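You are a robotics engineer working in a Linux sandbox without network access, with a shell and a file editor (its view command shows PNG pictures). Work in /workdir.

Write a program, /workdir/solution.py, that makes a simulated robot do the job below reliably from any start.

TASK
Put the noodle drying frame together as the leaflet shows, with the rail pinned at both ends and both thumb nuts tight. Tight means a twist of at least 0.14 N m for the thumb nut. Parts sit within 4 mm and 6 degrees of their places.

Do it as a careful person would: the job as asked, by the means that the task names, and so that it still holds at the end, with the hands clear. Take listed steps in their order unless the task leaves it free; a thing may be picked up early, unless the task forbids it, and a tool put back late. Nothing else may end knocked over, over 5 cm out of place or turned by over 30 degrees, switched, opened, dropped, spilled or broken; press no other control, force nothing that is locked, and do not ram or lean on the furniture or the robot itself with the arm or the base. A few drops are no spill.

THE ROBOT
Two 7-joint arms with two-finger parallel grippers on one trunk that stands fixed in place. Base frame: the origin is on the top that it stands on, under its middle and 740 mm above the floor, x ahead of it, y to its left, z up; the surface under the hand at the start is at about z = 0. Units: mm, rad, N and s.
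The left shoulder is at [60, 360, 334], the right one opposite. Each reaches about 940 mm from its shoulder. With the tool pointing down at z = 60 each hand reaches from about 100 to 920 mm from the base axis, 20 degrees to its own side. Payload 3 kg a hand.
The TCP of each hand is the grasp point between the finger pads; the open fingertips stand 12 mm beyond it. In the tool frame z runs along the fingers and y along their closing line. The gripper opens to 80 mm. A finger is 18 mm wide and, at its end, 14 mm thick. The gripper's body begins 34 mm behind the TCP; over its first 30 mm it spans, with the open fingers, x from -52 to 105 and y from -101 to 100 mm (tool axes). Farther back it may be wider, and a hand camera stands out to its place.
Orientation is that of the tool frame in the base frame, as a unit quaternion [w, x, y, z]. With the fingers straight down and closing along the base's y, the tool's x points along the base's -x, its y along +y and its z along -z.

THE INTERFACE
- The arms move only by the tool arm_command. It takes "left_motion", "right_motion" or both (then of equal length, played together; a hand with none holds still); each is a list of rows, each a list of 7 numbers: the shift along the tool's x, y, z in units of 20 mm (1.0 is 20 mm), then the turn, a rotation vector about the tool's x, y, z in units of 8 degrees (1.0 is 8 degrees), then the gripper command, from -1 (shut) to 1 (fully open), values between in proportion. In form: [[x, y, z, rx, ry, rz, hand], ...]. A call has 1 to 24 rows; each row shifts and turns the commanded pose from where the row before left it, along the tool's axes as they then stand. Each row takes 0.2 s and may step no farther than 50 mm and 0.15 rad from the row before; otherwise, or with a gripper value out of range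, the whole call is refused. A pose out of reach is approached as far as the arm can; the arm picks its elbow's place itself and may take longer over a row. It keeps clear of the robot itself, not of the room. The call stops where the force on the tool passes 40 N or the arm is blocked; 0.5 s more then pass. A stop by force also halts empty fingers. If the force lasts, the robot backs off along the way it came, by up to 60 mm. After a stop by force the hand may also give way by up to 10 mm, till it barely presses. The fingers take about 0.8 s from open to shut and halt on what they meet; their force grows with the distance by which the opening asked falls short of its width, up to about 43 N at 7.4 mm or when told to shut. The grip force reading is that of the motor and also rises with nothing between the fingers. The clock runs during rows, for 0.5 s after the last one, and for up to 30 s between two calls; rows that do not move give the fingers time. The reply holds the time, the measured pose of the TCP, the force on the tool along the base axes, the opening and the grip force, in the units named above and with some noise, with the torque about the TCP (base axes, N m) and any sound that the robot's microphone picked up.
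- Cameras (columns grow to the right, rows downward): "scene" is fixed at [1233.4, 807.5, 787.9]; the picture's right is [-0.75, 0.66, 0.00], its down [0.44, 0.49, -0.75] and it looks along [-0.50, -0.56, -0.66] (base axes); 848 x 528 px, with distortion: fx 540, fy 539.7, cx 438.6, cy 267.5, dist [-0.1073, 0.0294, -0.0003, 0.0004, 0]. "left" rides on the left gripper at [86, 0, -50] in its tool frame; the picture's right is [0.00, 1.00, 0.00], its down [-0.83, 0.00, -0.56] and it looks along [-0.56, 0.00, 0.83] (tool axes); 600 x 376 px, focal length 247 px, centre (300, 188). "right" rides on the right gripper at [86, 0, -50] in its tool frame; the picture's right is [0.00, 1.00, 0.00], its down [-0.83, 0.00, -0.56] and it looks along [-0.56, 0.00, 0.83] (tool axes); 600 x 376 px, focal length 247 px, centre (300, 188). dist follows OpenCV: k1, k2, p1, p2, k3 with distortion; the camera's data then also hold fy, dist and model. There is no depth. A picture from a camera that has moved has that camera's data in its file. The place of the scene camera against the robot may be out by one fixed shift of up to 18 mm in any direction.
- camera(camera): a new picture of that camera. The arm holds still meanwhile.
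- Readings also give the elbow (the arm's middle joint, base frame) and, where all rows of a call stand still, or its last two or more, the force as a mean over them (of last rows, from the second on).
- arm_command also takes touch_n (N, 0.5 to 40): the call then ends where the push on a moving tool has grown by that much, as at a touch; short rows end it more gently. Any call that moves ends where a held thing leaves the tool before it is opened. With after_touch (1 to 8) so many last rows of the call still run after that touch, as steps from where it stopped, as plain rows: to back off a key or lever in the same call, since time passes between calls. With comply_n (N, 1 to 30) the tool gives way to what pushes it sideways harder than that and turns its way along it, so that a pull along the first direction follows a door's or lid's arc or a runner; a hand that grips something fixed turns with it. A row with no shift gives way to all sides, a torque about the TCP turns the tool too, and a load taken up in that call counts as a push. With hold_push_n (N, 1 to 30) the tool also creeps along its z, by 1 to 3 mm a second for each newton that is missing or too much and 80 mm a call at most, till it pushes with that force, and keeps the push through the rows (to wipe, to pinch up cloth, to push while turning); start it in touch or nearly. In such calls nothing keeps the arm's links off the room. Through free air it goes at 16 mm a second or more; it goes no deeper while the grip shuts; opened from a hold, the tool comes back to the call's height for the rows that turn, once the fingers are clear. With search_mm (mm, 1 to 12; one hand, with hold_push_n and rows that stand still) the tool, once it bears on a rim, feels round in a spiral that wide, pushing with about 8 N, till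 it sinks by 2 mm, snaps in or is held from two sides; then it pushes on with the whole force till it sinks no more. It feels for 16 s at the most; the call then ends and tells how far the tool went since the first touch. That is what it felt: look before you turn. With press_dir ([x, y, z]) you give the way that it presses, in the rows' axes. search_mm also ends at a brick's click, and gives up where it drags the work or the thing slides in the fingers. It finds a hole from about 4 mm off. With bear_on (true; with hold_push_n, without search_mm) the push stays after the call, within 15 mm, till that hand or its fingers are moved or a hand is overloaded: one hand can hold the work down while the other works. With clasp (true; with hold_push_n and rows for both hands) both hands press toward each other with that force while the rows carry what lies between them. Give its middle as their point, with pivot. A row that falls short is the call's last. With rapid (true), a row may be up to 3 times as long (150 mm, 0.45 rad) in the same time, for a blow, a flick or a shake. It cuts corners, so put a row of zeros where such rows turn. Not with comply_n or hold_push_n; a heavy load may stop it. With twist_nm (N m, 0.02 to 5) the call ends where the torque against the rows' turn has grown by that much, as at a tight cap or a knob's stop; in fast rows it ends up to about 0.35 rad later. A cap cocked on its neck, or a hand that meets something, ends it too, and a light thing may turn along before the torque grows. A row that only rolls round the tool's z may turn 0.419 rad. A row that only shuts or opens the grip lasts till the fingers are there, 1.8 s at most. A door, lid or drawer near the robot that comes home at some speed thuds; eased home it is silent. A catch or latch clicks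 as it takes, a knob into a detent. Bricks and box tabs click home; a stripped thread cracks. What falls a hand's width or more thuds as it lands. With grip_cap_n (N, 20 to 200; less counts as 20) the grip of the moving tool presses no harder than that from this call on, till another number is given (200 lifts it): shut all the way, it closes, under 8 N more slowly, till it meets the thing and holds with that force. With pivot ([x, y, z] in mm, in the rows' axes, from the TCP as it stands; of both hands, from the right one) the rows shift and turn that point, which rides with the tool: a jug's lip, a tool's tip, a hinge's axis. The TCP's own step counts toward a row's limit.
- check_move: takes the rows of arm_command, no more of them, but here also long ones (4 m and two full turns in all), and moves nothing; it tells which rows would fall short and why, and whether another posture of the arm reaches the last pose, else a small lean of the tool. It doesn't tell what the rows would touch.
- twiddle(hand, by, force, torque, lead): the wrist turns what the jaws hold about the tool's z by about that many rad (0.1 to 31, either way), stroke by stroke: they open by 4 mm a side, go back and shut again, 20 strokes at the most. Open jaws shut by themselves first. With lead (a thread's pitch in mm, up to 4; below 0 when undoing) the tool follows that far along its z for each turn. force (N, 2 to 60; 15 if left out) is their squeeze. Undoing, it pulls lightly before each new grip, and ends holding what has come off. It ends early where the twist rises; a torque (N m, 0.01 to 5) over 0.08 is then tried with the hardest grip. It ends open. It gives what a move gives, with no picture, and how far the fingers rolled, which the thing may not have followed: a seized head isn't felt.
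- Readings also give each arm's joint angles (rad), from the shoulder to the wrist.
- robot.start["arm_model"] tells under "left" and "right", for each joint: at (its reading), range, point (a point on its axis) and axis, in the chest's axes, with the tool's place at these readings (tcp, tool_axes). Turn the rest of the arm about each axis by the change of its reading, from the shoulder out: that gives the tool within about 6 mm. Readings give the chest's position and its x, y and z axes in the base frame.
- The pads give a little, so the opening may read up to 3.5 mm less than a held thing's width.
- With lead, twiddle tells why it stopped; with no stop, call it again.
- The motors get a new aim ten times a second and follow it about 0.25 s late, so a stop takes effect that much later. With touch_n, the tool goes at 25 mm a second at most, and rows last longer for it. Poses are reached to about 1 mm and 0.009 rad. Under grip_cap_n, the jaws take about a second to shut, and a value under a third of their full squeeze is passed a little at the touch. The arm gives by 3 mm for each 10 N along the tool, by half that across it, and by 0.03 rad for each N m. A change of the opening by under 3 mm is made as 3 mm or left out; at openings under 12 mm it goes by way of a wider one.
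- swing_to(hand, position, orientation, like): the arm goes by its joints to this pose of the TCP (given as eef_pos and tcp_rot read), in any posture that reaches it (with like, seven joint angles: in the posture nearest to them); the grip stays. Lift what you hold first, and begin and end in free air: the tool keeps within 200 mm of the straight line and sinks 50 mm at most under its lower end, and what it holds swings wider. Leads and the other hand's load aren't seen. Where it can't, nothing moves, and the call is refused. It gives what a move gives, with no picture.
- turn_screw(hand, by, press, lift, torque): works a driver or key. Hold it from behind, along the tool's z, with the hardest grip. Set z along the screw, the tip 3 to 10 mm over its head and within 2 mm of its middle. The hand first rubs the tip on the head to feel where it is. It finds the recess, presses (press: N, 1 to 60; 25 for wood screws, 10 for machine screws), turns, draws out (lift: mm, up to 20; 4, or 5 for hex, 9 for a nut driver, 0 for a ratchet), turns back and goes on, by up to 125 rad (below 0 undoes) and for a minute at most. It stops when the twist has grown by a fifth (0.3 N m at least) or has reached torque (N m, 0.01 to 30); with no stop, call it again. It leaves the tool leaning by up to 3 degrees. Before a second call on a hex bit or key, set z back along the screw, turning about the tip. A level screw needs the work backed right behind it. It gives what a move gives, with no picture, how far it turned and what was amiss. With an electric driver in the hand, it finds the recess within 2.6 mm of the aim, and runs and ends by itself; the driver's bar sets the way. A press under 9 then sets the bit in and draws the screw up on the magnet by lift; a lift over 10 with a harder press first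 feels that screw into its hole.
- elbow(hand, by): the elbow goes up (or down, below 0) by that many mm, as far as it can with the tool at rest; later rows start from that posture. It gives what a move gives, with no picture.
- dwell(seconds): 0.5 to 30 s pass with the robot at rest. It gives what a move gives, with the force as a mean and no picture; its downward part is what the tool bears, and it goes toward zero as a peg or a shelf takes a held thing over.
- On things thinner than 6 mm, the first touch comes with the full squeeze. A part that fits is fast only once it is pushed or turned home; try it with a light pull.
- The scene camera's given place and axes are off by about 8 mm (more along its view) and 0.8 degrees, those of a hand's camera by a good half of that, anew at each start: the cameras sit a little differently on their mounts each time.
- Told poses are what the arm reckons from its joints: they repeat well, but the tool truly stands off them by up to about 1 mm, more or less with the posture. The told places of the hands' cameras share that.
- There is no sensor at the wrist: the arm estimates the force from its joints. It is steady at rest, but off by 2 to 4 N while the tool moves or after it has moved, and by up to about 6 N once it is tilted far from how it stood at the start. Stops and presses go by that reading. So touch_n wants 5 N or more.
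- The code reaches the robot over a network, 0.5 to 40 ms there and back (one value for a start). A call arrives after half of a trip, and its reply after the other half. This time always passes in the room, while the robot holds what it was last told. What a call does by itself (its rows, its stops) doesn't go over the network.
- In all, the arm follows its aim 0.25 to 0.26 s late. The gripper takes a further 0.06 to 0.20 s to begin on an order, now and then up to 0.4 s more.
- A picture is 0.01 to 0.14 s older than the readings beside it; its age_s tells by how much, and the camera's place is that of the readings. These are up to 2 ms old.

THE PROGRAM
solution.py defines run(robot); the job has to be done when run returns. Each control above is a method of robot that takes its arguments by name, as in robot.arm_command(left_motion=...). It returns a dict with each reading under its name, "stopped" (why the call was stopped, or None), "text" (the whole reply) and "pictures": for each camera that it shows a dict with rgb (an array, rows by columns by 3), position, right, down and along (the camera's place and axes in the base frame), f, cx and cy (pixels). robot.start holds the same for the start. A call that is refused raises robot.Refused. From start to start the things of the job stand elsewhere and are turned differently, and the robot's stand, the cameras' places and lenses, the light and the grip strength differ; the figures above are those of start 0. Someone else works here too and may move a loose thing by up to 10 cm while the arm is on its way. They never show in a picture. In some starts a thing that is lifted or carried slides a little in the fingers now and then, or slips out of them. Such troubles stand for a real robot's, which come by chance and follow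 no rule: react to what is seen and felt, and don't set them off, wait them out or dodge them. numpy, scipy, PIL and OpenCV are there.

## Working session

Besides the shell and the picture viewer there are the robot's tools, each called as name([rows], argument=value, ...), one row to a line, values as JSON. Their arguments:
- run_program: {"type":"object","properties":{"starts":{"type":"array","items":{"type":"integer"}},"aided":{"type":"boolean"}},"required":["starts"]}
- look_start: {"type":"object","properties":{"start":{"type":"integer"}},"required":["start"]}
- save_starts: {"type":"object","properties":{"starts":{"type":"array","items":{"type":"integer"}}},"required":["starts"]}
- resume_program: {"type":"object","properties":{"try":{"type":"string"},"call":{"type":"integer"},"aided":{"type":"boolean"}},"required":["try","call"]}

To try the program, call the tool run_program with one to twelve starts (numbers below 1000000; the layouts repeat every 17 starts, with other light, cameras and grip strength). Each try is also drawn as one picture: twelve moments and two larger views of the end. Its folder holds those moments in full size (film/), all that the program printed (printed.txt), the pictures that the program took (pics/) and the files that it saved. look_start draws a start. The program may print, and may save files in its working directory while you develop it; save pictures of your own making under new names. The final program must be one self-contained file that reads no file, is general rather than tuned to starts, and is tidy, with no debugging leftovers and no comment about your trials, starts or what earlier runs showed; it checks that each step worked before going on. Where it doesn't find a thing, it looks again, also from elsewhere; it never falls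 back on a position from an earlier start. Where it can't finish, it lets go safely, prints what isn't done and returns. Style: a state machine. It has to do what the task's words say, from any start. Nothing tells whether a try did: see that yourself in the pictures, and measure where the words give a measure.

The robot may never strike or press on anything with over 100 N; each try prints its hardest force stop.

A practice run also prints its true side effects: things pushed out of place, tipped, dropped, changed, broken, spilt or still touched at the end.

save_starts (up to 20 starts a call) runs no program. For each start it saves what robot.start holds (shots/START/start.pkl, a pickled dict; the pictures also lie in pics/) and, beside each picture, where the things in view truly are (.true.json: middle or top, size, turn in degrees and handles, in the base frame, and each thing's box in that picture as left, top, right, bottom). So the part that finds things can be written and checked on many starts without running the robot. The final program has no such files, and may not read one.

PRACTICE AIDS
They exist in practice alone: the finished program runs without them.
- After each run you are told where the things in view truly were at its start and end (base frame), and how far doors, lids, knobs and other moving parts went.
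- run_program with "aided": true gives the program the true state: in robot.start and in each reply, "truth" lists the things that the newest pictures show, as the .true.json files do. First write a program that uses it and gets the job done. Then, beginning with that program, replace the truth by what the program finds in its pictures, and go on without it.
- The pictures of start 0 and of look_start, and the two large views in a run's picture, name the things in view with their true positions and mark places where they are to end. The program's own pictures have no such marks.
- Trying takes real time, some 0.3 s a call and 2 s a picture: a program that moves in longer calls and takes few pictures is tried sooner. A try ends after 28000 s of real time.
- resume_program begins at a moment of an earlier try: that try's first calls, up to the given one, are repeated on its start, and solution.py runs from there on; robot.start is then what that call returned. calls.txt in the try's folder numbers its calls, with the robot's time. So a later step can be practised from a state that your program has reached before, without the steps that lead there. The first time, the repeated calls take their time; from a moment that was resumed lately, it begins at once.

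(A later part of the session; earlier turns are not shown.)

```bash
cd /workdir && cat src/i_joining.py
```

```text
# ----------------------------------------------------------------------------
# Putting parts into the frame
# ----------------------------------------------------------------------------

# Leeway of the plank on the table and of each part in its place; only views of the whole frame move a rod along
PLAY = {
    "plank": (1.5, 1.5, 0.7, 0.05, 0.05, 0.4),
    "upright": (0.4, 0.4, 0.4, 1, 1, 1),
    "rail": (1.5, 0.8, 0.5, 1, 0.3, 0.3),
    "pin": (0.5, 0.5, 0.5, 1, 1, 0.1),
    "arm": (0.4, 0.4, 0.4, 1, 1, 1.2),
    "nut": (0.3, 0.3, 1, 0.5, 0.5, 0.1),
    "rod": (0.01, 1.5, 1, 0.1, 0.4, 0.5),
}

# How far the parts that have more leeway than a fit takes up may have shifted between two looks
SLACK = {"plank": (24, 24, 0, 0, 0, 6), "upright": (0, 0, 0, 1.5, 2, 0), "rail": (5, 0, 0, 0, 0, 0)}

# Heights over the seat at which the part is looked at (hover), starts to go in (depth) and
# stops (end); peek: how far it is held aside at first to show its place; corner: the corner
# that goes in first, leaning by lean degrees, dip deep and aside by lead, before it is slid
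# home and set straight
ENTRIES = {
    "upright": handling(hover=41, depth=TENON, end=0, peek=5, corner=(8, 15, -TENON), lean=8, dip=2.2, lead=-1.3),
    "arm": handling(hover=50, depth=20, end=0, peek=45, corner=(8.5, 10.5, 0), lean=11, dip=1.8, lead=1.3),
    "pin": handling(hover=42, depth=30, end=0, peek=20, corner=None),
    "nut": handling(hover=27, depth=15, end=6, peek=0, corner=None),
    "rod": handling(hover=34, depth=10, end=0, peek=0, corner=None),
}
PIVOTING = (0.7, 0.3, 0.7, 0.25, 1.5, 0.25)                     # leeway of the rail or a pin in the fingers
NUDGES = ((0, 0), (0, 0), (0, -1), (0, 1), (1, 0), (-1, 0))     # aims of one try after another
PITCH = 1.0              # of the studs' thread
TIGHT = 0.22             # N m, the twist that the nuts are tightened with
ASTRAY = 2.7             # how far from its place a part is set right
AWKWARD = 3.5            # cost of a plan that is worth avoiding
RAIL_SHORT = 22.0        # how far short of its place the rail's first stroke ends


class Slot:
    """A place in the frame: on which other place's part it sits, and where."""

    def __init__(self, kind, host, offset):
        self.kind, self.host, self.offset, self.part = kind, host, offset, None
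        self.settled = False        # the part needs no more sliding or turning
        self.corrections = 0

    def seat(self):
        return self.host.part.world() @ self.offset

    def goal(self):
        """Where the part is to be taken: a pin takes the rail along to the middle."""
        return self.seat() @ shift(-self.host.error()[0] if self.kind == "pin" else 0, 0, 0)

    def fill(self, part, offset=pose()):
        self.part = part
        part.attach(self.host.part, self.offset @ offset)

    def error(self):
        """How far the part stands from its place."""
        return (inverse(self.offset) @ self.part.local)[:3, 3]


def frame_slots(plank):
    """The places in the leaflet's order."""
    base = SimpleNamespace(part=plank)
    uprights = [Slot("upright", base, shift(side * POST_X, 0, PLANK_TOP)) for side in both(1)]
    rail = Slot("rail", base, shift(0, 0, PLANK_TOP + WINDOW))
    height = PLANK_TOP + SHOULDER + NOTCH_FLOOR + ROD_RADIUS
    return (uprights + [rail] + [Slot("pin", rail, shift(side * PIN_X, 0, 8)) for side in both(1)]
            + [Slot("arm", host, shift(0, 0, SHOULDER)) for host in uprights]
            + [Slot("nut", host, shift(0, 0, SHOULDER + ARM_TOP)) for host in uprights]
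            + [Slot("rod", base, shift(0, y, height)) for y in NOTCHES])


def with_riders(place, part):
    return [part] + [other for other in place.parts if other.rides_on(part)]


def measure_frame(place, views, hand=None, wider=None):
    """Fits the frame as far as it is built, and what the hand holds, to the views."""
    plank, frame = place.plank, with_riders(place, place.plank)
    for part in frame:
        if part.kind in ("rail", "rod"):
            part.anchor = part.anchor @ shift((inverse(part.anchor) @ part.local)[0, 3], 0, 0)
    free = {part: PLAY[part.kind] for part in frame}
    if hand and hand.load:
        free[hand.load] = IN_HAND
    free.update(wider or {})
    parts = list(free)
    free.update(onlookers(views, hand))
    plank.local = levelled(plank.local)

    def poses():
        return {node: (node.local, node.anchor) for node in free}

    def restore(saved):
        for node in free:
            node.local, node.anchor = saved[node]

    before = poses()
    result = fit(views, parts, free, place.parts)
    for part in (part for part in frame if part.kind in SLACK):
        group, fitted, enough = with_riders(place, part), poses(), 0.95 if part.kind == "rail" else 0.82
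        if result.under(enough, part) or result.under(enough, *group):
            search(views, part, place.parts, SLACK[part.kind])
            if np.allclose(part.local, fitted[part][0]):
                continue
            if part.kind == "rail":
                part.anchor = part.local
            second = fit(views, parts, free, place.parts)
            if second.amount(*parts) > result.amount(*parts) + 1 + 0.04 * result.expected(*group):
                print('SHIFTED',part.kind,six(fitted[part][0]),six(part.local),round(result.amount(*parts)),round(second.amount(*parts)),file=LOG)
                result = second
            else:
                restore(fitted)
    if result.under(0.5, *frame):
        print('LOST FRAME',shares(result),file=LOG)
        restore(before)
        raise Trouble("the frame is not where it was")
    return result


def entry_paths(kind):
    """The ways in, as poses of the part relative to its seat: from where it is looked
    at, over the rim, and on till it sits."""
    e, paths = ENTRIES[kind], []
    for sx, sy in itertools.product(both(1), both(1)) if e.corner else ((1, 1), (-1, 1)):
        start = [shift(-sx * e.peek, 0, e.hover), shift(0, 0, e.hover)]
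        if not e.corner:
            paths.append(start + [shift(0, 0, e.depth + rise) for rise in (3, -4, -7)] + [shift(0, 0, e.end)])
            continue

        def leaning(share, aside, height):
            lean = pose(spin(np.radians(e.lean * share) * np.array([-sy, sx, 0])))
            return shift(sx * aside, sy * aside, e.depth + height) @ about(np.multiply(e.corner, (sx, sy, 1)), lean)

        home = -np.sign(e.lead)
        paths.append(start + [leaning(1, e.lead, 4), leaning(1, e.lead, -e.dip), leaning(1, home * 1.3, -e.dip),
                              leaning(0.5, home * 1.3, -e.dip - 1), leaning(0, home * 1.2, -e.dip - 3),
                              leaning(0, home, -e.dip - 7), shift(sx * home * 0.7, sy * home * 0.7, 0)])
    return paths


def paths_to(slot):
    if slot.kind == "rail":
        stroke = np.linspace(-RAIL_END - POST_X - 45, -RAIL_SHORT, 8)
        return [[slot.seat() @ S @ shift(x, 0, 0) for x in stroke] for S in END_FOR_END]
    return [[slot.goal() @ T for T in path] for path in entry_paths(slot.kind)]


def foresee(place, kind):
    """The workplace as it will be when a kind of part is due, and that kind's slots."""
    future, slots = copy.copy(place), frame_slots(place.plank)
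    earlier = list(itertools.takewhile(lambda slot: slot.kind != kind, slots))
    for slot in earlier:
        slot.fill(Part(slot.kind, pose()))
    future.parts = [p for p in place.parts if all(p.kind != s.kind for s in earlier)] + [s.part for s in earlier]
    return future, [slot for slot in slots if slot.kind == kind]


def pairings(place, slots):
    """Shares loose parts out among slots: (part, slot, plan), without a plan where it is out of reach."""
    parts = place.loose(slots[0].kind)
    plans = [[plan_pick(place, part, paths_to(slot)) for slot in slots] for part in parts]
    costs = np.reshape([[plan.cost if plan else 30.0 for plan in row] for row in plans], (len(parts), len(slots)))
    return [(parts[i], slots[j], plans[i][j]) for i, j in zip(*linear_sum_assignment(costs))]


def plan_clearing(place, parts):
    """A way to move aside another part that lies close to these."""
    wanted = Boxes.joined([part.shape.hull.moved(part.local) for part in parts])
    gaps = {part: part.shape.hull.moved(part.local).gaps(wanted, 60).min()
            for part in place.loose() if part not in parts and part.kind != "block"}
    return plan_move(place, sorted((part for part in gaps if gaps[part] < 60), key=gaps.get))


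def plan_fetching(place):
    """A way to move out, before the frame is in the way, a part that would be hard to reach."""
    for kind in ("nut", "pin", "arm", "rail"):
        future, slots = foresee(place, kind)
        for part, slot, direct in pairings(future, slots):
            cost = direct.cost if direct else np.inf
            hemmed_in = kind == "nut" and part.shape.hull.moved(part.local).gaps(place.site(), 130).min() < 130
            if part in place.moved or (cost < AWKWARD and not hemmed_in):
                continue
            print('FETCH',kind,cost,hemmed_in,file=LOG)
            plan = plan_relay(place, part, paths_to(slot), future, max(cost - 1, AWKWARD - 1))
            if not plan and not direct and not any(pick_options(future, part, HANDLING[kind].moving)):
                plan = plan_move(place, [part]) or plan_clearing(place, [part])
            if plan:
                return plan
    return None


def plan_step(place, slots):
    """The way to fill one of the slots, the harder of two first, else to make that possible."""
    kind = slots[0].kind
    for first in range(0, len(slots), 2):
        ready = [(plan, slot) for _, slot, plan in pairings(place, slots[first:first + 2]) if plan]
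        if ready:
            return (min if len(slots) > 2 else max)(ready, key=lambda pair: pair[0].cost)
    for slot, part in itertools.product(slots[:2], place.loose(kind)):
        plan = plan_relay(place, part, paths_to(slot))
        if plan:
            return plan, None
    plan = plan_move(place, place.loose(kind)) or plan_clearing(place, place.loose(kind))
    if not plan:
        place.felt = Boxes()
        raise Trouble(f"no {kind} can be taken to its place")
    return plan, None


def lower_into(place, hand, slot):
    """Brings the held part to its slot and sets it in from above. The other hand watches
    a pin, whose head hides its tip from the hand's own camera, and any second try."""
    part, entry = hand.load, ENTRIES[slot.kind]
    path = entry_paths(slot.kind)[bring(place, hand, paths_to(slot))]
    planned, foot = part.local, part.shape.edges[:, 2].min()

    def tools(poses, aside=pose()):
        return [slot.goal() @ T @ aside @ inverse(part.local) for T in poses]

    def height():
        return (inverse(slot.seat()) @ hand.pose @ part.local)[2, 3]

    for attempt, nudge in enumerate(NUDGES):
        if (attempt or slot.kind == "pin") and place.other(hand).parked:
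            spots = np.array([carry(slot.goal() @ T, foot * Z) for T in (path[0], path[2])])
            place.watch(hand, spots, tools(path) + [tools(path)[-1] @ shift(0, 0, -RETREAT)])
        views = place.close_views()
        if not check_grip(place, hand, views) or apart(planned, part.local)[1] > 12:
            raise Trouble(f"the {part.kind} does not sit in the fingers as it should")
        result = measure_frame(place, views, hand, {part: PIVOTING} if slot.kind == "pin" else None)
        if result.under(0.4, *with_riders(place, slot.host.part)):
            raise Trouble(f"the place of the {part.kind} is not where it should be")
        off_centre = (inverse(slot.goal()) @ slot.seat())[0, 3]
        aside = shift(*nudge, 0) @ about(10 * Z, pose(spin(-off_centre / (SHANK + 10) * Y)))
        print('  aim inhand',six(part.local),'host',six(slot.host.part.local),file=LOG)
        if hand.glide(*tools(path[1:3], aside), step=10, rest=1):
            hand.glide(tools(path)[0], step=10)
            raise Trouble(f"the {part.kind} does not get to its place")
        print('  over',(inverse(slot.seat()) @ hand.pose @ part.local)[:3,3].round(1),hand.force,file=LOG)
        stopped = hand.glide(*tools(path[3:-2], aside), *tools(path[-2:-1]), step=1.6, touch_n=12)
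        print('entered',slot.kind,bool(stopped),(inverse(slot.seat()) @ hand.pose @ part.local)[:3,3].round(1),hand.force,file=LOG)
        if not stopped and height() < path[-2][2, 3] + 1.5:
            hand.glide(shift(0, 0, -0.8) @ tools(path)[-1], step=4, touch_n=10)
            print('home',(inverse(slot.seat()) @ hand.pose @ part.local)[:3,3].round(1),hand.force,file=LOG)
            if height() < entry.end + 2.5:
                return
        hand.glide(shift(0, 0, entry.hover - height()) @ hand.aim, tools(path)[0], step=8)
    raise Trouble(f"the {slot.kind} does not go in")


def leave_in(place, hand, slot, part, height=0.0):
    """Lets go of a part that is in its slot, so high over the seat, and checks that it sits there."""
    if slot.kind == "pin":
        slot.host.fill(slot.host.part)
    slot.fill(part, shift(0, 0, height))
    slot.settled = slot.kind != "nut"
    let_go(hand, 5 if slot.kind == "rod" else 10)
    hand.open()
    views = place.close_views() + [place.picture("scene")]
    result = measure_frame(place, views, hand, {part: np.add(PLAY[part.kind], (0, 0, 2, 0, 0, 0))})
    print('seated',part.kind,six(inverse(slot.offset)@part.local),'host',six(slot.host.part.local),file=LOG)
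    if result.under(0.5, part) or length(slot.error() - height * Z) > 4.5:
        raise Trouble(f"the {part.kind} does not sit in its place")


def reach_for(place, slot):
    """Takes a hand to over a part that is in the frame, from where it can take it to its goal."""
    part, plans = slot.part, []
    for plan in pick_options(place, part, HANDLING[slot.kind].seated):
        end = slot.goal() @ plan.grip
        route = [part.world() @ plan.grip, end, end @ shift(0, 0, -RETREAT)]
        plan.cost += best_route(plan.hand, [route], plan.opening, place.obstacles([part]), plan.joints)[0]
        plans += [plan] if np.isfinite(plan.cost) else []
    if not plans:
        raise NoRoom(f"no hand can get at the {slot.kind} in the frame")
    plan = min(plans, key=lambda plan: plan.cost)
    approach(place, plan)
    if measure_frame(place, [place.picture(plan.hand.name), place.picture("scene")], plan.hand).under(0.5, part):
        raise Trouble(f"the {slot.kind} is not where it was")
    print('REACH',slot.kind,plan.hand.name,round(plan.cost,2),slot.error(),six(plan.grip),file=LOG)
    return plan


def set_right(place, slot):
    """Takes hold of a part that is in the frame, and slides it to its place."""
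    plan = reach_for(place, slot)
    take_hold(place, plan)
    plan.hand.glide(slot.goal() @ inverse(slot.part.world()) @ plan.hand.aim, step=4, touch_n=20, rest=1)
    leave_in(place, plan.hand, slot, slot.part)


def tighten(place, slot):
    """Turns a nut that is on its stud down till the twist has twice risen to what is asked."""
    plan, nut, stops = reach_for(place, slot), slot.part, 0
    hand = plan.hand
    descend(place, plan)
    for _ in range(10):
        reply = hand.call("twiddle", hand=hand.name, by=4 * np.pi, lead=PITCH, torque=TIGHT)
        hand.aim, hand.opening = hand.pose, hand.gap
        if hand.gap < plan.width - 5:
            raise Trouble("the fingers have lost the nut")
        rolled = reply.get("fingers rolled", 0.0)
        slot.fill(nut, shift(0, 0, max(0, slot.error()[2] - PITCH * rolled / (2 * np.pi))))
        measure_frame(place, [place.picture(hand.name)], hand)
        print('  screwed',rolled,slot.error(),[t[1] for t in truths(place.robot,'nut')],file=LOG)
        stops = stops + 1 if "twist" in (reply["stopped"] or "") and (not stops or rolled < 1) else 0
        if stops >= 2 and slot.error()[2] < 1.5:
            slot.settled = True
            hand.glide(shift(0, 0, RETREAT) @ hand.aim, step=12)
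            return
        upright = aligned(hand.aim[:3, 2], -Z) @ hand.aim
        hand.glide(pose(upright[:3, :3], (nut.world() @ plan.grip)[:3, 3]), step=3, rest=1)
    raise Trouble("the nut does not get tight")


def thread_rail(place, hand, slot):
    """Slides the held rail through both windows while the other hand watches."""
    part, watcher = hand.load, place.other(hand)
    way = END_FOR_END[bring(place, hand, paths_to(slot))]

    def watch_from_far_end():
        line = slot.seat() @ way
        place.unseen = part.shape.hull.moved(line)
        place.aim_camera(watcher, line[:3, 3], [slanted(heading(-line[:3, 0]) + aside, slant)
                                                for aside in (-55, -35, 35, 55) for slant in (75, 60)], 300)
        place.unseen = Boxes()

    def watch_from_side(face):
        line = slot.seat() @ way
        place.watch(hand, carry(line, [(face - 6, 0, z) for z in both(10)]),
                    [shift(x * line[:3, 0]) @ hand.aim for x in (0, 25, 50)])

    def rail_at(x=None):
        """The point of the rail's axis that is so far along its place, else its tip."""
        rail = inverse(slot.seat() @ way) @ hand.pose @ part.local
        return carry(rail, (RAIL_END if x is None else x - rail[0, 3]) * X)

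    def look():
        views = place.close_views() + [place.picture("scene")]
        check_grip(place, hand, views)
        measure_frame(place, views, hand, {part: PIVOTING})
        part.anchor = part.local
        print('  look tip',rail_at(),'w1',rail_at(-POST_X)[1:],'inhand',six(part.local),'plank',six(place.plank.local),file=LOG)

    def move_tip(*tip):
        """Once the rail is well through the first window, it is steered about that."""
        bearing = np.r_[-POST_X, np.clip(rail_at(-POST_X)[1:], -2, 2)]
        rail = shift(tip) @ aligned(X, tip - bearing if tip[0] > 0 else X) @ shift(-RAIL_END, 0, 0)
        return hand.glide(slot.seat() @ way @ rail @ inverse(part.local), step=8, rest=1)

    def slides_to(*tip):
        """Moves the tip on; tells whether the frame stayed where it was."""
        before = place.plank.local
        stopped = move_tip(*tip)
        look()
        return not stopped and length((place.plank.local - before)[:2, 3]) < 2.5

    def lined_up(face, goal):
        """Brings the tip up to a window till it arrives at the goal; tells where it was aimed for that."""
        aim = goal
        for _ in range(4):
            slides_to(face - 20, *aim)
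            slides_to(face - 6, *aim)
            miss = rail_at()[1:] - goal
            if length(miss) < 0.9:
                break
            aim = aim - 0.7 * miss
        return aim

    def passes(face):
        for attempt, nudge in enumerate(NUDGES):
            if attempt == 1:
                move_tip(face - 20, 0, 0)
                watch_from_side(face)
            if slides_to(face + 11, *lined_up(face, 1.5 * np.array(nudge))):
                if attempt and face < 0:
                    watch_from_far_end()
                return True
        return False

    watch_from_far_end()
    try:
        look()
        if not (passes(-POST_X - 8) and all(slides_to(x, 0, 0) or slides_to(x + 5, 0, 0) for x in (-70, -20, 35))
                and passes(POST_X - 8)):
            raise Trouble("the rail does not go through the windows")
    except Trouble:
        move_tip(-POST_X - 45, 0, 0)
        raise
    move_tip(RAIL_END - RAIL_SHORT, 0, 0)
    slot.fill(part, way @ shift(-RAIL_SHORT, 0, 0) @ way)
    slot.settled = False
    let_go(hand, 14)


# ----------------------------------------------------------------------------
# Checking the frame
# ----------------------------------------------------------------------------

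def look_at_frame(place):
    """Pictures of the frame from over both of its ends and from the scene camera."""
    frame, views = place.plank.local, []
    for side in both(1):
        outward = side * frame[:3, 0]
        directions = [slanted(heading(-outward) + aside, slant) for aside in (-40, 0, 40) for slant in (25, 40)]
        for hand in sorted(place.hands.values(), key=lambda h: (h.parked, -h.side * outward[1])):
            with contextlib.suppress(NoRoom):
                place.park(place.other(hand))
                views.append(place.view_of(hand, carry(frame, (side * 40, 0, 170)), directions, 300))
                break
    return views + [place.picture("scene")]


def locate_frame(place, views):
    """Finds the plank, with all that is on it, also where it has been moved."""
    plank, before, frame = place.plank, place.plank.local, with_riders(place, place.plank)

    def share():
        return fit(views, frame, {plank: FLAT}, place.parts).share(*frame)

    trials = [(share(), plank.local)]
    if trials[0][0] < 0.7:
        others = [part for part in place.parts if part not in frame]
        seen = [T for view in views for _, T in guesses(view, plank.shape, pose(), around(before, 150), others, 2)]
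        for T in [before] + seen:
            plank.local = T if T[:3, 0] @ before[:3, 0] > 0 else T @ turn(Z, 180)
            search(views, plank, place.parts, (30, 30, 0, 0, 0, 5))
            trials.append((share(), plank.local))
        print('LOCATE',six(before),[(round(t[0],2),six(t[1])[[0,1,5]].tolist()) for t in trials],file=LOG)
    score, plank.local = max(trials, key=lambda trial: trial[0])
    if score < 0.5:
        plank.local = before
        raise Trouble("the plank is not in view")


def inspect_frame(place, slots):
    """Measures the frame afresh. Empties the slots that have lost their parts, and fills
    those in which a missing part turns out to be."""
    height = max(corners(p.shape.hull.moved(p.world()))[..., 2].max() for p in with_riders(place, place.plank))
    room = Boxes.spanning((both(210), both(160), (0, height))).moved(place.plank.local)
    place.unseen = Boxes.joined([slab(50), room])
    views = look_at_frame(place)
    place.unseen = Boxes()
    locate_frame(place, views)
    for slot in slots:
        if slot.part and slot.kind in ("rod", "rail"):
            search(views, slot.part, place.parts, (45, 0, 0, 0, 0, 0))
    result = measure_frame(place, views, wider={p: (2, *PLAY["rod"][1:]) for p in place.built() if p.kind == "rod"})
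    place.check_loose(views)
    for slot in reversed(slots):
        if slot.part and len(with_riders(place, slot.part)) == 1:
            colour, shown = colour_fit(views, slot.part, place.parts)
            print('  inspect',slot.kind,six(inverse(slot.offset)@slot.part.local),round(result.share(slot.part),2),round(result.amount(slot.part)),np.round([colour,shown],2),file=LOG)
            if shown > 0.3 and (colour < 0.25 or result.under(0.25 / colour, slot.part)):
                place.forget(slot.part)
                slot.part = None
    for slot in slots:
        if not slot.part and slot.host.part and place.missing(slot.kind):
            part = Part(slot.kind, slot.offset, slot.host.part)
            along, up = 45 * (slot.kind in ("rod", "rail")), 7 * (slot.kind == "nut")
            search(views, part, place.parts, (along, 0, up, 0, 0, 0))
            if merit(views, part, place.parts, PLAY[slot.kind]) > 0.75:
                print('FOUND IN SLOT',slot.kind,file=LOG)
                slot.fill(part, inverse(slot.offset) @ part.local)
                slot.settled = slot.kind != "nut"
                place.parts.append(part)
```

```bash
cd /workdir && cat src/g_cell.py src/j_job.py
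```

```text
# ----------------------------------------------------------------------------
# The workplace: what stands where, looking at it and moving among it
# ----------------------------------------------------------------------------

KIT = {"block": 1, "upright": 2, "rail": 1, "arm": 2, "rod": 6, "pin": 2, "nut": 2}
REACH = ((-60, 980), (-850, 1000))   # the part of the table that is searched
HOVER = 45.0                         # height over a thing at which the hand stands by
RETREAT = 40.0                       # how far the hand draws back from a thing
TABLE = Boxes.spanning(((-900, 1600), both(1600), (-200, 0)))
BEHIND = Boxes.spanning(((-900, 120), both(190), (0, 1100)), ((-900, -60), both(1600), (0, 220)))


def slab(height):
    """Stands for all things on the table up to a height, till they are found."""
    return Boxes.spanning(((170, 1600), both(1600), (0, height)))


def bare_table(views):
    """Which points of a fine grid over the table the views show to be bare, and the table's extent."""
    points = ground(REACH, 4)
    bare = np.any([sample(colour_map(view, "table"), view.project(points)) > 0.5 for view in views], axis=0)
    bare = cv2.medianBlur(bare.astype(np.uint8), 3)
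    _, labels, sizes, _ = cv2.connectedComponentsWithStats(cv2.morphologyEx(bare, cv2.MORPH_OPEN, np.ones((5, 5))))
    if len(sizes) < 2:
        raise Trouble("the table is not in view")
    top = points[labels == 1 + sizes[1:, cv2.CC_STAT_AREA].argmax(), :2]
    return bare > 0, np.percentile(top, (0.5, 99.5), axis=0).T


def slanted(azimuth, slant):
    """A direction that is slanted from straight down toward an azimuth."""
    return carry(tool_turn(azimuth, slant), Z)


class Workplace:
    def __init__(self, robot):
        self.robot = robot
        self.hands = {name: Hand(robot, name, self.read) for name in HANDS}
        self.scene_mount = Node(camera_pose(robot.start["pictures"]["scene"]))
        self.table_colours = {}
        self.parts, self.plank = [], None
        self.moved = []                     # the parts that have been put down elsewhere
        self.last_seen = None               # where a thing was that has gone missing
        self.unseen = slab(270)
        self.felt = Boxes()                 # where the fingers have met something unknown
        self.bare_table = self.table_top = None

    def read(self, reply):
        for hand in self.hands.values():
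            hand.read(reply)

    def other(self, hand):
        return next(h for h in self.hands.values() if h is not hand)

    def tools(self):
        return {name: Node(hand.pose) for name, hand in self.hands.items()}

    def loose(self, kind=None):
        return [p for p in self.parts if p.parent is None and p.kind in KIT and kind in (None, p.kind)]

    def built(self):
        return [p for p in self.parts if isinstance(p.parent, Part)]

    def site(self):
        """The room that the finished frame takes up."""
        return Boxes.spanning((both(RAIL_END), both(108), (0, 236))).moved(self.plank.local)

    def missing(self, kind):
        return KIT[kind] - sum(p.kind == kind for p in self.parts)

    # -- moving about

    def obstacles(self, ignoring=()):
        """Everything that stands still: the table, the back of the robot and what is not held.
        A rod that lies in its notches may be brushed."""
        standing = [p.shape.hull.moved(p.world()).grown(-2.5 if p.kind == "rod" and p.parent else 0)
                    for p in self.parts if p not in ignoring and not isinstance(p.parent, str)]
        return Boxes.joined([TABLE, BEHIND, self.unseen, self.felt] + standing)

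    def obstacles_for(self, hand):
        other = self.other(hand)
        return Boxes.joined([self.obstacles(), other.bulk().grown(8), other.arm.base])

    def travel(self, hand, joints, target):
        """Takes an arm through free air to a posture; what it holds is kept over the table."""
        hand.parked = False
        over = self.table_top + (70, -70) if hand.load else None
        for _ in range(8):
            path = hand.arm.path(hand.joints, joints, hand.hand_bulk(), self.obstacles_for(hand), over)
            if path is None:
                break
            if hand.follow(path, target):
                return
        raise NoRoom(f"no clear way for the {hand.name} arm")

    def go_to_best(self, hand, targets, costs, margin=20):
        """Takes the tool to the cheapest of the poses that leave it this much room, and opens empty fingers."""
        targets, obstacles = np.array(targets), self.obstacles_for(hand)
        room = hand.arm.hand_bulk(OPEN, hand.load_bulk()).moved(targets).gaps(obstacles, margin + 15).min(1)
        costs = np.where(room >= margin, np.array(costs) + (margin + 15 - room) / 30, np.inf)
        order = [k for k in np.argsort(costs) if np.isfinite(costs[k])]
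        for first in range(0, len(order), 48):
            batch = order[first:first + 48]
            strain, joints = hand.arm.postures(targets[batch, None], obstacles, hand.joints, 8)
            best = np.argmin(strain + costs[batch])
            if np.isfinite(strain[best]):
                self.travel(hand, joints[best, 0], targets[batch[best]])
                if not hand.load:
                    hand.open()
                return
        raise NoRoom(f"no room for the {hand.name} hand")

    def back_off(self, hand):
        """Draws a hand back or up, whichever gives it more room, if it needs any."""
        targets = np.array([hand.aim, hand.aim @ shift(0, 0, -RETREAT), shift(0, 0, RETREAT) @ hand.aim])
        room = hand.hand_bulk().moved(targets).gaps(self.obstacles_for(hand), 60).min(1)
        hand.glide(targets[room.argmax()], step=12, touch_n=20, rest=1)

    def park(self, hand):
        if not hand.parked:
            targets = [shift(330, hand.side * 720, 380) @ tool_turn(yaw, 0) for yaw in range(0, 360, 45)]
            self.go_to_best(hand, targets, np.zeros(len(targets)))
            hand.parked = True

    # -- looking

    def picture(self, camera):
        picture = self.robot.camera(camera=camera)["pictures"][camera]
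        mount, bulk = self.scene_mount, []
        for name, hand in self.hands.items():
            if name == camera:
                hand.pose, mount = camera_pose(picture) @ inverse(hand.told_mount), hand.mount
            else:
                bulk += [hand.arm.link_bulk(hand.joints).grown(-6), hand.arm.palm.moved(hand.pose), hand.arm.base]
            bulk.append(fingers(hand.gap).grown(1.5).moved(hand.pose))
        view = View(picture, mount, self.tools(), Boxes.joined(bulk))
        colour = table_colour(view)
        if colour is not None:
            self.table_colours[camera] = colour
        view.table_colour = self.table_colours.get(camera, next(iter(self.table_colours.values()), np.zeros(3)))
        return view

    def aim_camera(self, hand, point, directions, distance, cost=lambda tool: 0.0):
        """Has a hand's camera look at a point along one of the directions."""
        targets = [shift(point) @ aligned(-Z, direction) @ turn(Z, roll) @ DOWN @ shift(0, 0, -distance)
                   @ inverse(hand.mount.local) for direction in directions for roll in range(0, 360, 30)]
        self.go_to_best(hand, targets, [cost(tool) for tool in targets])

    def view_of(self, hand, *aim):
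        self.aim_camera(hand, *aim)
        return self.picture(hand.name)

    def view_from_above(self, hand, point, distance):
        directions = [-Z] + [slanted(azimuth, slant) for slant in (20, 40) for azimuth in range(0, 360, 45)]
        return self.view_of(hand, point, directions, distance,
                            lambda tool: angle_between((tool @ hand.mount.local)[:3, 2], -Z) / 10)

    def close_views(self):
        """Pictures from the hands that are at the work."""
        return [self.picture(name) for name, hand in self.hands.items() if not hand.parked]

    def watch(self, hand, points, tools):
        """Has the other hand look at points from the side, if it can keep clear of these poses of the hand."""
        watcher, middle = self.other(hand), points.mean(0)
        screens = Boxes.joined([hand.bulk()] + [p.shape.solid.moved(p.world()) for p in self.built()])

        def cost(tool):
            eye = (tool @ watcher.mount.local)[:3, 3]
            return 8 * screens.hide(points, eye).mean() + 3 * (1 - abs(unit(eye - middle) @ hand.pose[:3, 1]))

        self.unseen = Boxes.joined([hand.hand_bulk().moved(tool) for tool in tools])
        with contextlib.suppress(NoRoom):
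            self.aim_camera(watcher, middle, [slanted(azimuth, slant) for azimuth in range(0, 360, 20)
                                              for slant in (50, 70)], 210, cost)
        self.unseen = Boxes()

    def overview(self, attempt):
        """Pictures of the whole table from high up, from other places at each attempt."""
        for hand in self.hands.values():
            hand.glide(shift(0, 0, max(0, 380 - hand.pose[2, 3])) @ hand.pose, step=45)
        for hand in self.hands.values():
            self.park(hand)
        views = [self.picture("scene")]
        middle = (bare_table(views)[1][0, 1] - 295) * X + carry(turn(Z, 140 * attempt), 70 * X) * (attempt > 0)
        for hand in self.hands.values():
            self.park(self.other(hand))
            views += [self.view_from_above(hand, middle + hand.side * y * Y, 430) for y in (170, 500)]
        return views

    def views_round(self, point):
        """Three close pictures of a point from each hand, with the hand turned differently."""
        views, directions = [], [slanted(azimuth, 28) for azimuth in range(0, 360, 45)]
        for hand in reversed(self.hands.values()):
            self.park(self.other(hand))
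            turns = [hand.pose]
            for _ in range(3):
                views.append(self.view_of(hand, point, directions, 270,
                                          lambda tool: sum(max(0, 80 - apart(tool, t)[1]) for t in turns) / 15))
                turns.append(hand.pose)
        return views

    def survey(self, attempt):
        """Looks the table over, corrects the cameras and finds the things."""
        self.parts, self.unseen = [], slab(270)
        self.scene_mount.local = camera_pose(self.robot.start["pictures"]["scene"])
        for hand in self.hands.values():
            hand.mount.local = hand.told_mount
        wide = self.overview(attempt)
        leaflet = find_leaflet(wide)
        planks = [p for view in wide[1:] for p in find("plank", [view], [], REACH, 1, RESTS["plank"], ROUGH)]
        if not (leaflet and planks):
            raise Trouble("the plank and the leaflet are not both in view")
        plank = Part("plank", levelled(max(planks, key=lambda p: p.score).local))
        self.parts, self.unseen = [leaflet], slab(60)
        views = wide + self.views_round(plank.local[:3, 3])
        agreeing = calibrate(views, plank, [leaflet])
        if wide[0] not in agreeing or any(sum(v.mount is h.mount for v in agreeing) < 3 for h in self.hands.values()):
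            raise Trouble("the cameras do not agree about the plank")
        fit(views, [leaflet], {leaflet: FLAT}, [plank], (10, 6, 3, 1.5))
        self.parts, self.plank = [leaflet, plank], plank
        for kind in KIT:
            self.parts += find(kind, wide, self.parts, REACH, KIT[kind], RESTS[kind][:2 if kind == "pin" else 1])
        things = self.parts[1:]
        result = fit(views, things, {**dict.fromkeys(things, FLAT), **camera_leeway(views)}, self.parts)
        print('SURVEY',len(agreeing),shares(result),len(things),file=LOG)
        if result.share(plank) < 0.85:
            raise Trouble("the plank has not stayed where it was")
        self.bare_table, self.table_top = bare_table(wide)
        self.unseen = Boxes()

    def still_there(self, views, part):
        """Whether a loose thing lies where it did; close views follow it if it has crept."""
        close, before = [view for view in views if view.mount.parent], part.local
        if part.kind == "rail" and rolled_over(close, part, self.parts):
            return False
        if colour_fit(close, part, self.parts)[1] < 0.45:
            colour, shown = colour_fit(views, part, self.parts)
            return shown < 0.6 or colour > 0.15
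        if merit(views, part, self.parts, (2, 2, 0.3, 0.1, 0.1, 1.5)) > 0.5:
            part.local = before
            return True
        part.local = before
        search(views, part, self.parts, (7, 7, 0, 0, 0, 3))
        print('LOOSE',part.kind,six(before),six(part.local),file=LOG)
        return merit(views, part, self.parts, FLAT) > CONVINCING

    def check_loose(self, views, near=None):
        """Forgets the loose things that the views show to be gone, and tells which they are."""
        gone = [part for part in self.loose() if (near is None or length((part.local[:3, 3] - near)[:2]) < 330)
                and not self.still_there(views, part)]
        for part in gone:
            print('GONE',part.kind,six(part.local),file=LOG)
            self.forget(part)
        return gone

    def forget(self, part):
        self.last_seen = part.world(self.tools())[:3, 3]
        self.parts.remove(part)

    def seek(self):
        """Looks for the missing things, from over where one was last seen and then from elsewhere."""
        spots = [(750, 170), (600, -170), (600, 500), (600, -500), (350, 500), (350, -500), (750, -100)]
        if self.last_seen is not None:
            x, y, _ = self.last_seen
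            spots = [(x, y), (x - 130, y - 130), (x - 130, y + 130)] + spots
        self.unseen = slab(60)
        for x, y in spots:
            hand, views = self.hands["left" if y > 0 else "right"], []
            for aside in both(60):
                with contextlib.suppress(NoRoom):
                    self.park(self.other(hand))
                    views.append(self.view_from_above(hand, (min(x, 800), y + aside, 0), 330))
            views.append(self.picture("scene"))
            self.check_loose(views)
            for kind in filter(self.missing, KIT):
                self.parts += find(kind, views, self.parts, REACH, self.missing(kind))
            print('SEEK',x,y,[(p.kind,six(p.local).tolist(),round(p.score,2)) for p in self.parts[-2:] if hasattr(p,'score')],list(filter(self.missing, KIT)),file=LOG)
            if not any(self.missing(kind) for kind in KIT if kind != "block"):
                break
        self.unseen, self.last_seen = Boxes(), None
# ----------------------------------------------------------------------------
# The job as a state machine: each state does one step and returns the next state
# ----------------------------------------------------------------------------

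class Job:
    PATIENCE = 8        # troubles in a row after which the job is given up
    STEPS = 400         # and states in all

    def __init__(self, robot):
        self.robot, self.place = robot, Workplace(robot)
        self.slots, self.slot, self.plan = [], None, None
        self.troubles, self.inspected = 0, False

    def run(self, state):
        for _ in range(self.STEPS):
            try:
                print('STATE',state.__name__,file=LOG)
                state = state()
            except (Trouble, self.robot.Refused) as trouble:
                print(f"Trouble: {trouble}.")
                print('TROUBLE',trouble,file=LOG)
                self.troubles += 1
                state = self.recover if self.troubles <= self.PATIENCE else None
            if not state:
                break
        self.finish()

    def holder(self):
        return next((hand for hand in self.place.hands.values() if hand.load), None)

    def survey(self):
        self.place.survey(self.troubles)
        self.slots, self.troubles = frame_slots(self.place.plank), 0
        return self.choose

    def choose(self):
        """Decides what is to be done next."""
        place, empty = self.place, [slot for slot in self.slots if not slot.part]
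        if self.holder():
            return self.join if self.slot in empty and self.troubles < 2 else self.put_aside
        if place.last_seen is not None or any(place.missing(slot.kind) for slot in empty):
            place.seek()
        self.slot = next((slot for slot in self.slots if slot.part and not slot.settled), None)
        if self.slot:
            return self.settle
        if not empty:
            return None if self.inspected else self.inspect
        self.plan = empty == self.slots and len(place.moved) < 10 and plan_fetching(place)
        if not self.plan:
            self.plan, self.slot = plan_step(place, [slot for slot in empty if slot.kind == empty[0].kind])
        print('PLAN',self.plan.part.kind,self.plan.hand.name,round(self.plan.cost,2),self.plan.part.local[:3,3],six(self.plan.grip),self.plan.rest is not None and self.plan.rest[:3,3],'cpu',round(_time.process_time(),1),file=LOG)
        return self.pick

    def pick(self):
        pick_up(self.place, self.plan)
        return self.join if self.slot else self.relay

    def relay(self):
        set_down(self.place, self.holder(), [self.plan.rest])
        return self.choose

    def put_aside(self):
        if self.holder():
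            put_aside(self.place, self.holder())
        return self.choose

    def join(self):
        place, hand, slot = self.place, self.holder(), self.slot
        self.inspected = False
        place.park(place.other(hand))
        check_grip(place, hand, [place.picture(hand.name)])
        if slot.kind == "rail":
            thread_rail(place, hand, slot)
        else:
            lower_into(place, hand, slot)
            leave_in(place, hand, slot, hand.load, ENTRIES[slot.kind].end)
        self.troubles = 0
        return self.choose

    def settle(self):
        """Tightens a nut, or slides another part to its place."""
        self.inspected = False
        if self.slot.kind == "nut":
            tighten(self.place, self.slot)
        else:
            self.slot.settled = True
            self.slot.corrections += 1
            set_right(self.place, self.slot)
        self.troubles = 0
        return self.choose

    def check_hands(self):
        """Gives up what has slipped out of the fingers, and opens them where they are shut on something else."""
        self.place.read(self.robot.dwell(seconds=1))
        for hand in self.place.hands.values():
            if hand.load and hand.gap < 3:
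                self.place.forget(hand.load)
                hand.load = None
            elif hand.load:
                hand.held_width = min(hand.held_width, hand.gap + 3)
            elif hand.opening == 0 and hand.gap > 3:
                hand.set_fingers(hand.gap + 8)

    def recover(self):
        """Frees the hands after a trouble; then all is looked at afresh."""
        self.check_hands()
        if not self.slots:
            return self.survey
        self.place.unseen = Boxes()
        for hand in self.place.hands.values():
            if not hand.load and not hand.parked:
                self.place.back_off(hand)
        return self.inspect

    def inspect(self):
        """Looks the frame over and marks what has to be set right."""
        inspect_frame(self.place, self.slots)
        for slot in self.slots:
            if slot.part and length(slot.error()) > ASTRAY and HANDLING[slot.kind].seated and slot.corrections < 4:
                print('ASTRAY',slot.kind,slot.error(),file=LOG)
                slot.settled = False
        self.inspected = True
        return self.choose

    def finish(self):
        """Puts down what is still held, clears the hands away and tells how far the job is done."""
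        parking = [functools.partial(self.place.park, hand) for hand in self.place.hands.values()]
        for step in [self.check_hands, self.put_aside, *parking, self.put_aside, *parking]:
            try:
                step()
            except (Trouble, self.robot.Refused) as trouble:
                print(f"Trouble: {trouble}.")
        undone = [slot.kind for slot in self.slots if not (slot.part and slot.settled and length(slot.error()) < 4)]
        if undone or not self.slots:
            print("Not done:", ", ".join(undone) or "all of it")
        else:
            print("The frame is together." if self.inspected else "Not done: the last check of the frame")


def run(robot):
    job = Job(robot)
    job.run(job.survey)
```

```bash
cd /workdir && cat src/d_finding.py
```

```text
# ----------------------------------------------------------------------------
# Finding things in pictures
# ----------------------------------------------------------------------------

# Ranges of redness, blueness and brightness (see colour_logs), each less the table's
COLOURS = {
    "table": ((-0.2, 0.17), (-0.15, 0.13), (-1.3, 1.0)),
    "brown": ((0.45, 1.0), (-0.27, 0.2), (-1.9, 0.3)),
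    "pale": ((0.25, 0.7), (-0.29, 0.04), (-0.9, 1.0)),
    "red": ((0.72, 3.0), (0.24, 2.0), (-2.7, 0.2)),
    "brass": ((0.08, 0.8), (-2.0, -0.23), (-1.6, 1.2)),
    "blue": ((-0.4, 0.3), (0.15, 1.0), (-2.2, 0.0)),
}
WOOD = {"brown", "pale"}

# How each kind of thing can lie, the usual ways first
RESTS = {
    "plank": [pose()],
    "upright": [shift(0, 0, 8) @ turn(Y, 90) @ shift(0, 0, -85), shift(0, 0, 23) @ turn(X, 90) @ shift(0, 0, -85)],
    "rail": [shift(0, 0, 10), shift(0, 0, 10) @ turn(X, 90)],
    "arm": [pose(), shift(0, 0, 14) @ turn(Y, 90) @ shift(0, 0, -11), shift(0, 0, ARM_TOP) @ turn(Y, 180)],
    "pin": [shift(0, 0, SHANK + 1), shift(0, 0, 9) @ turn(Y, 90), shift(0, 0, 20) @ turn(Y, 180)],
    "nut": [pose(), shift(0, 0, 12.4) @ turn(Y, 90) @ shift(0, 0, -8), shift(0, 0, NUT_TOP) @ turn(Y, 180)],
    "rod": [shift(0, 0, 16), shift(0, 0, ROD_RADIUS), shift(0, 0, PLANK_TOP + SHOULDER + ARM_TOP + 2)],
    "block": [pose()],
}
FLAT = (8, 8, 0.06, 0.03, 0.03, 4)     # leeway of a thing that lies on the table
ROUGH = (10, 10, 10, 0.8, 0.8, 4)      # the same, as an uncorrected camera sees it
ASKEW = (5, 5, 5, 6, 6, 4)             # leeway of a thing that has fallen on others
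CONVINCING = 0.63                      # least merit of a thing that counts as seen


def colour_logs(view):
    red, green, blue = np.log(view.smooth + 4).transpose(2, 0, 1)
    return np.dstack([red - green, blue + red / 2 - 1.5 * green, green])


def table_colour(view):
    """The commonest blue-green colour in a view."""
    logs = colour_logs(view)[::3, ::3].reshape(-1, 3)
    logs = logs[(logs[:, 0] < -0.05) & (logs[:, 1] < -0.05) & (logs[:, 1] > -0.45)]
    return np.median(logs, axis=0) if len(logs) > 2000 else None


def colour_map(view, colour):
    """How well each pixel fits a colour, from 0 to 1."""
    if colour not in view.cache:
        logs = colour_logs(view) - view.table_colour
        low, high = np.array(COLOURS[colour]).T
        depth = np.minimum(logs - low, high - logs) / (0.08, 0.08, 0.3)
        view.cache[colour] = np.clip(depth.min(2) + 0.5, 0, 1).astype(np.float32)
    return view.cache[colour]


def corners(boxes):
    signs = np.array(list(itertools.product(both(1), repeat=3)))
    return np.array([carry(T, signs * (half + radius))
                     for T, half, radius in zip(boxes.poses, boxes.halves, boxes.radii)]).reshape(-1, 8, 3)


def silhouette(view, boxes):
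    """The pixels that boxes cover."""
    mask, camera = np.zeros(view.rgb.shape[:2], np.uint8), view.camera
    for box in corners(boxes):
        depth = carry(inverse(camera), box)[:, 2]
        if depth.max() > 10:
            front, back = box[depth > 10], box[depth <= 10]
            a, b = depth[depth > 10, None], depth[None, depth <= 10]
            cut = front[:, None] + ((a - 10) / (a - b))[..., None] * (back[None] - front[:, None])
            pixels = view.project(np.vstack([front, cut.reshape(-1, 3)]), camera)
            cv2.fillConvexPoly(mask, cv2.convexHull(np.round(pixels).astype(np.int32)), 1)
    return mask


def ground(region, cell, height=0.0):
    """A grid of points over ((x0, x1), (y0, y1)), indexed by y and x."""
    x, y = np.meshgrid(*[np.arange(low, high, cell) for low, high in region])
    return np.dstack([x, y, np.full_like(x, height)])


def guesses(view, shape, rest, region, known, count):
    """Poses within a region at which a patch of the thing's colour has its outline."""
    box = corners(shape.hull.moved(rest))
    if shape.kind == "pin" and abs(rest[2, 2]) > 0.5:
        box = box[1:]
    low, high = box.min((0, 1)), box.max((0, 1))
    size = (high - low)[:2].max()
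    cell = 2.0 if size < 100 else 3.0
    reach = int((np.abs([low[:2], high[:2]]).max() * 1.15 + 30) / cell)
    points = ground([(a - reach * cell, b + reach * cell) for a, b in region], cell, (low[2] + high[2]) / 2)
    pixels = view.project(points)
    alike = [p.shape.solid.grown(2).moved(p.world(view.tools)) for p in known
             if p.kind == "leaflet" or p.shape.colour == shape.colour or WOOD >= {p.shape.colour, shape.colour}]
    hidden = silhouette(view, Boxes.joined([view.bulk] + alike))
    seen = sample(1 - hidden.astype(np.float32), pixels)
    patch = sample(colour_map(view, shape.colour), pixels) * seen
    sight = view.camera[:3, 3] - points[patch > 0.5].mean(0) if (patch > 0.5).any() else Z
    smear = min(length(sight[:2]) / max(sight[2], 1), 1.5) * (high[2] - low[2]) / 2
    round_about = size < 30 and abs(rest[2, 2]) > 0.5
    best, yaws = None, None
    for yaw in [0] if round_about else np.arange(0, 360 if shape.kind == "pin" else 180, min(1300 / size, 30)):
        inner = np.zeros((2 * reach + 1,) * 2, np.uint8)
        for b in box:
            outline = carry(turn(Z, yaw), b)[:, :2] / cell + reach
            cv2.fillConvexPoly(inner, cv2.convexHull(np.round(outline * 16).astype(np.int32)), 1, shift=4)
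        away = cv2.distanceTransform(1 - inner, cv2.DIST_L2, 3) * cell
        halo = (away > smear + 1) & (away < smear + 10)
        template = (inner / inner.sum() - 1.0 * halo / halo.sum()).astype(np.float32)
        score = cv2.matchTemplate(patch, template, cv2.TM_CCORR)
        score = cv2.GaussianBlur(score, (0, 0), 1.0)
        if best is None:
            best, yaws = score, np.zeros(score.shape)
        else:
            yaws[score > best] = yaw
            best = np.maximum(best, score)
    found = []
    spacing = int(max((high - low)[:2].min() / 2, 12) / cell) * 2 + 1
    peaks = np.argwhere((best >= cv2.dilate(best, np.ones((spacing, spacing), np.uint8))) & (best > 0.25))
    for row, column in sorted(peaks.tolist(), key=lambda p: -best[p[0], p[1]])[:count]:
        x, y, _ = points[row + reach, column + reach]
        found.append((best[row, column], shift(x, y, 0) @ turn(Z, yaws[row, column]) @ rest))
    return found


def leaflet_guess(views, region):
    """The pose at which the leaflet's outline has the table outside it and none inside."""
    edges = SHAPES["leaflet"].edges[::16]
    outward = unit(edges[:, 6:9] + edges[:, 9:12])
    yaws = np.arange(-40, 41, 5)
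    for cell in (24, 8, 3):
        spots = ground(region, cell).reshape(-1, 1, 3)
        scores = np.zeros((len(yaws), len(spots)))
        for (k, yaw), view in itertools.product(enumerate(yaws), views):
            out, inner = (view.project(spots + carry(turn(Z, yaw), edges[:, :3] + s * cell * outward)) for s in (1, -1))
            table = colour_map(view, "table")
            scores[k] += ((sample(table, out) - 1.5 * sample(table, inner)) * view.inside(inner)).sum(1)
        k, spot = np.unravel_index(scores.argmax(), scores.shape)
        region = [(middle - 2 * cell, middle + 2 * cell) for middle in spots[spot, 0, :2]]
        best = shift(spots[spot, 0]) @ turn(Z, yaws[k])
        yaws = yaws[k] + np.arange(-3, 4) * cell / 14
    return best


def find_leaflet(views):
    """The leaflet, if its outline is borne out by one of the views."""
    guess = leaflet_guess(views, ((100, 800), both(600)))
    for view in views:
        seen = Part("leaflet", guess)
        search([view], seen, [], (16, 16, 10, 0, 0, 2))
        result = fit([view], [seen], {seen: ROUGH})
        if result.share(seen) > 0.8 and result.amount(seen) > 35:
            return Part("leaflet", guess)
    return None


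def colour_fit(views, part, others):
    """How much of the part's bulk shows its colour, less what spills over its outline
    (0 to 1), and the largest share of the part that one view shows."""
    filled, spilt, shown = [np.zeros(0)], [np.zeros(1)], 0.0
    for view in views:
        T, eye = part.world(view.tools), view.camera[:3, 3]
        near = [o.shape.solid.grown(1).moved(o.world(view.tools)) for o in others if o is not part]
        points = carry(T, part.shape.inner_points())
        pixels = view.project(points)
        clear = view.inside(pixels)
        clear[clear] = ~Boxes.joined([view.bulk] + near).hide(points[clear], eye)
        if clear.mean() < 0.15:
            continue
        shown, colour = max(shown, clear.mean()), colour_map(view, part.shape.colour)
        filled.append(sample(colour, pixels[clear]))
        e = view.visible_edges(part, others)
        beside = (e.pixels + e.normals * (2 + 2.5 * view.focal[0] / length(T[:3, 3] - eye)))[e.rim]
        taken = silhouette(view, Boxes.joined(near + [part.shape.solid.moved(T)]))
        spilt.append(sample(colour, beside[sample(taken, beside) == 0]))
    filled = np.concatenate(filled)
    return filled.sum() / max(len(filled), 1) * (1 - np.concatenate(spilt).mean()), shown


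def merit(views, part, others, leeway):
    """Fits a part to the views and tells how convincing it is there, from 0 to 1."""
    share = fit(views, [part], {part: leeway}, others).share(part)
    return float(np.sqrt(share * colour_fit(views, part, others)[0]))


def rolled_over(views, rail, others):
    """Whether close views show a rail's pin holes, as dark spots, in other faces than its pose has them."""
    votes = 0
    for view, end, normal in itertools.product(views, both(1), (Z, -Z, Y, -Y)):
        T, eye = rail.world(view.tools), view.camera[:3, 3]
        points = carry(T, np.outer(end * (PIN_X + np.array([3, 1.5, 0, -1.5, -3, -13, -16])), X) + 10 * normal)
        sight, pixels = eye - points[2], view.project(points)
        screens = Boxes.joined([view.bulk] + [o.shape.solid.grown(2).moved(o.world(view.tools))
                                              for o in others if o is not rail])
        if (length(sight) < 450 and angle_between(sight, T[:3, :3] @ normal) < 62 and view.inside(pixels).all()
                and not screens.hide(points, eye).any()):
            red = sample(view.smooth, pixels)[:, 0]
            ratio = red[:5].min() / max(red[5:].min(), 1)
            print('  hole',view.mount.parent,end,normal,round(length(sight)),round(ratio,2),file=LOG)
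            votes += (int(ratio < 0.55) - int(ratio > 0.8)) * (1 if normal[2] else -1)
    return votes < 0


def askew(views, view, part, others):
    """A part that one view shows, tried at all heights and slants: how convincing it is then, and the part."""
    part, middle = Part(part.kind, part.local), carry(part.local, part.shape.middle())
    sight, along = unit(middle - view.camera[:3, 3]), np.ptp(part.shape.edges[:, :3], axis=0).argmax()
    part.local = shift(sight * 14 / sight[2]) @ part.local
    axes = aligned(-Z, sight) @ turn(Z, heading(part.local[:3, along]))
    search_in(axes, views, part, others, (6, 6, 26, 0 if part.kind in ("rod", "pin") else 24, 18, 3))
    score = merit(views, part, others, ASKEW)
    depth = -carry(part.local, part.shape.edges[:, :3])[:, 2].min()
    return score - 0.06 if depth < 3 else 0.0, part


def find(kind, views, known, region, count=1, rests=None, leeway=FLAT):
    """Up to count things of a kind that the hands' cameras show within a region, the most convincing
    first. Unless it is told how they lie, they may lie in any way, also askew on other things."""
    shape, trials = SHAPES[kind], []
    doubt = {"plank": 45, "pin": 8, "nut": 8, "rod": 10}.get(kind, 16)
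    spans = (doubt, doubt, leeway[2], 0, 0, {"pin": 15, "nut": 15, "rod": 2.5}.get(kind, 5))
    for rest in rests or RESTS[kind]:
        seeds = [(score, T, view) for view in views if view.mount.parent
                 for score, T in guesses(view, shape, rest, region, known, count + 2)]
        tried = []
        for _, T, view in sorted(seeds, key=lambda seed: -seed[0]):
            if len(tried) > 2 * count + 2 or any(length(T[:3, 3] - t[:3, 3]) < 7 for t in tried):
                continue
            tried.append(T)
            for flip in (0, 180) if kind in ("upright", "arm", "nut") and abs(rest[2, 2]) < 0.5 else (0,):
                part = Part(kind, T @ inverse(rest) @ turn(Z, flip) @ rest)
                search([view], part, known, spans)
                if not rests and colour_fit([view], part, known)[0] > 0.35:
                    trials.append(askew(views, view, part, known))
                trials.append((merit(views, part, known, leeway), part))
    found, solid = [], [other for other in known if (kind, other.kind) != ("pin", "block")]
    for score, part in sorted(trials, key=lambda trial: -trial[0]):
        part.score = score
        taken = Boxes.joined([other.shape.solid.moved(other.world(views[0].tools)) for other in solid + found])
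        if score > CONVINCING and shape.solid.moved(part.local).gaps(taken).min() > -4:
            if kind == "rail" and rolled_over(views, part, known):
                part.local = part.local @ turn(X, 90)
            found.append(part)
    if 0 < len(found) < count:
        found += find(kind, views, known + found, region, count - len(found), rests, leeway)
    return found[:count]


def around(T, radius):
    return [(middle - radius, middle + radius) for middle in T[:2, 3]]


def calibrate(views, plank, others):
    """Corrects the cameras' mounts so that all views agree about the plank."""
    matches = []
    for view in views:
        seen = Part("plank", plank.local)
        doubt = 10 + 0.075 * apart(view.camera, plank.local)[0]
        search_in(view.camera, [view], seen, others, (doubt, doubt, 20, 0, 0, 2))
        result = fit([view], [seen], {seen: ROUGH}, others, (5, 4, 2.5, 1.5))
        if result.share(seen) > 0.7:
            result.matches[0].part = plank
            matches += result.matches
    if matches:
        fit(views, [plank], {plank: FLAT, **camera_leeway(views)}, others, (40, 12, 4, 1.5), matches)
    return {m.view for m in matches}


def camera_leeway(views):
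    free = {}
    for view in views:
        if view.mount.parent:
            free[view.mount] = (6, 6, 6, 0.6, 0.6, 0.6)
            free[view.tools[view.mount.parent]] = (0.5, 0.5, 0.5, 0.08, 0.08, 0.08)
        else:
            free[view.mount] = (15, 15, 15, 0.9, 0.9, 0.9)
    return free
```

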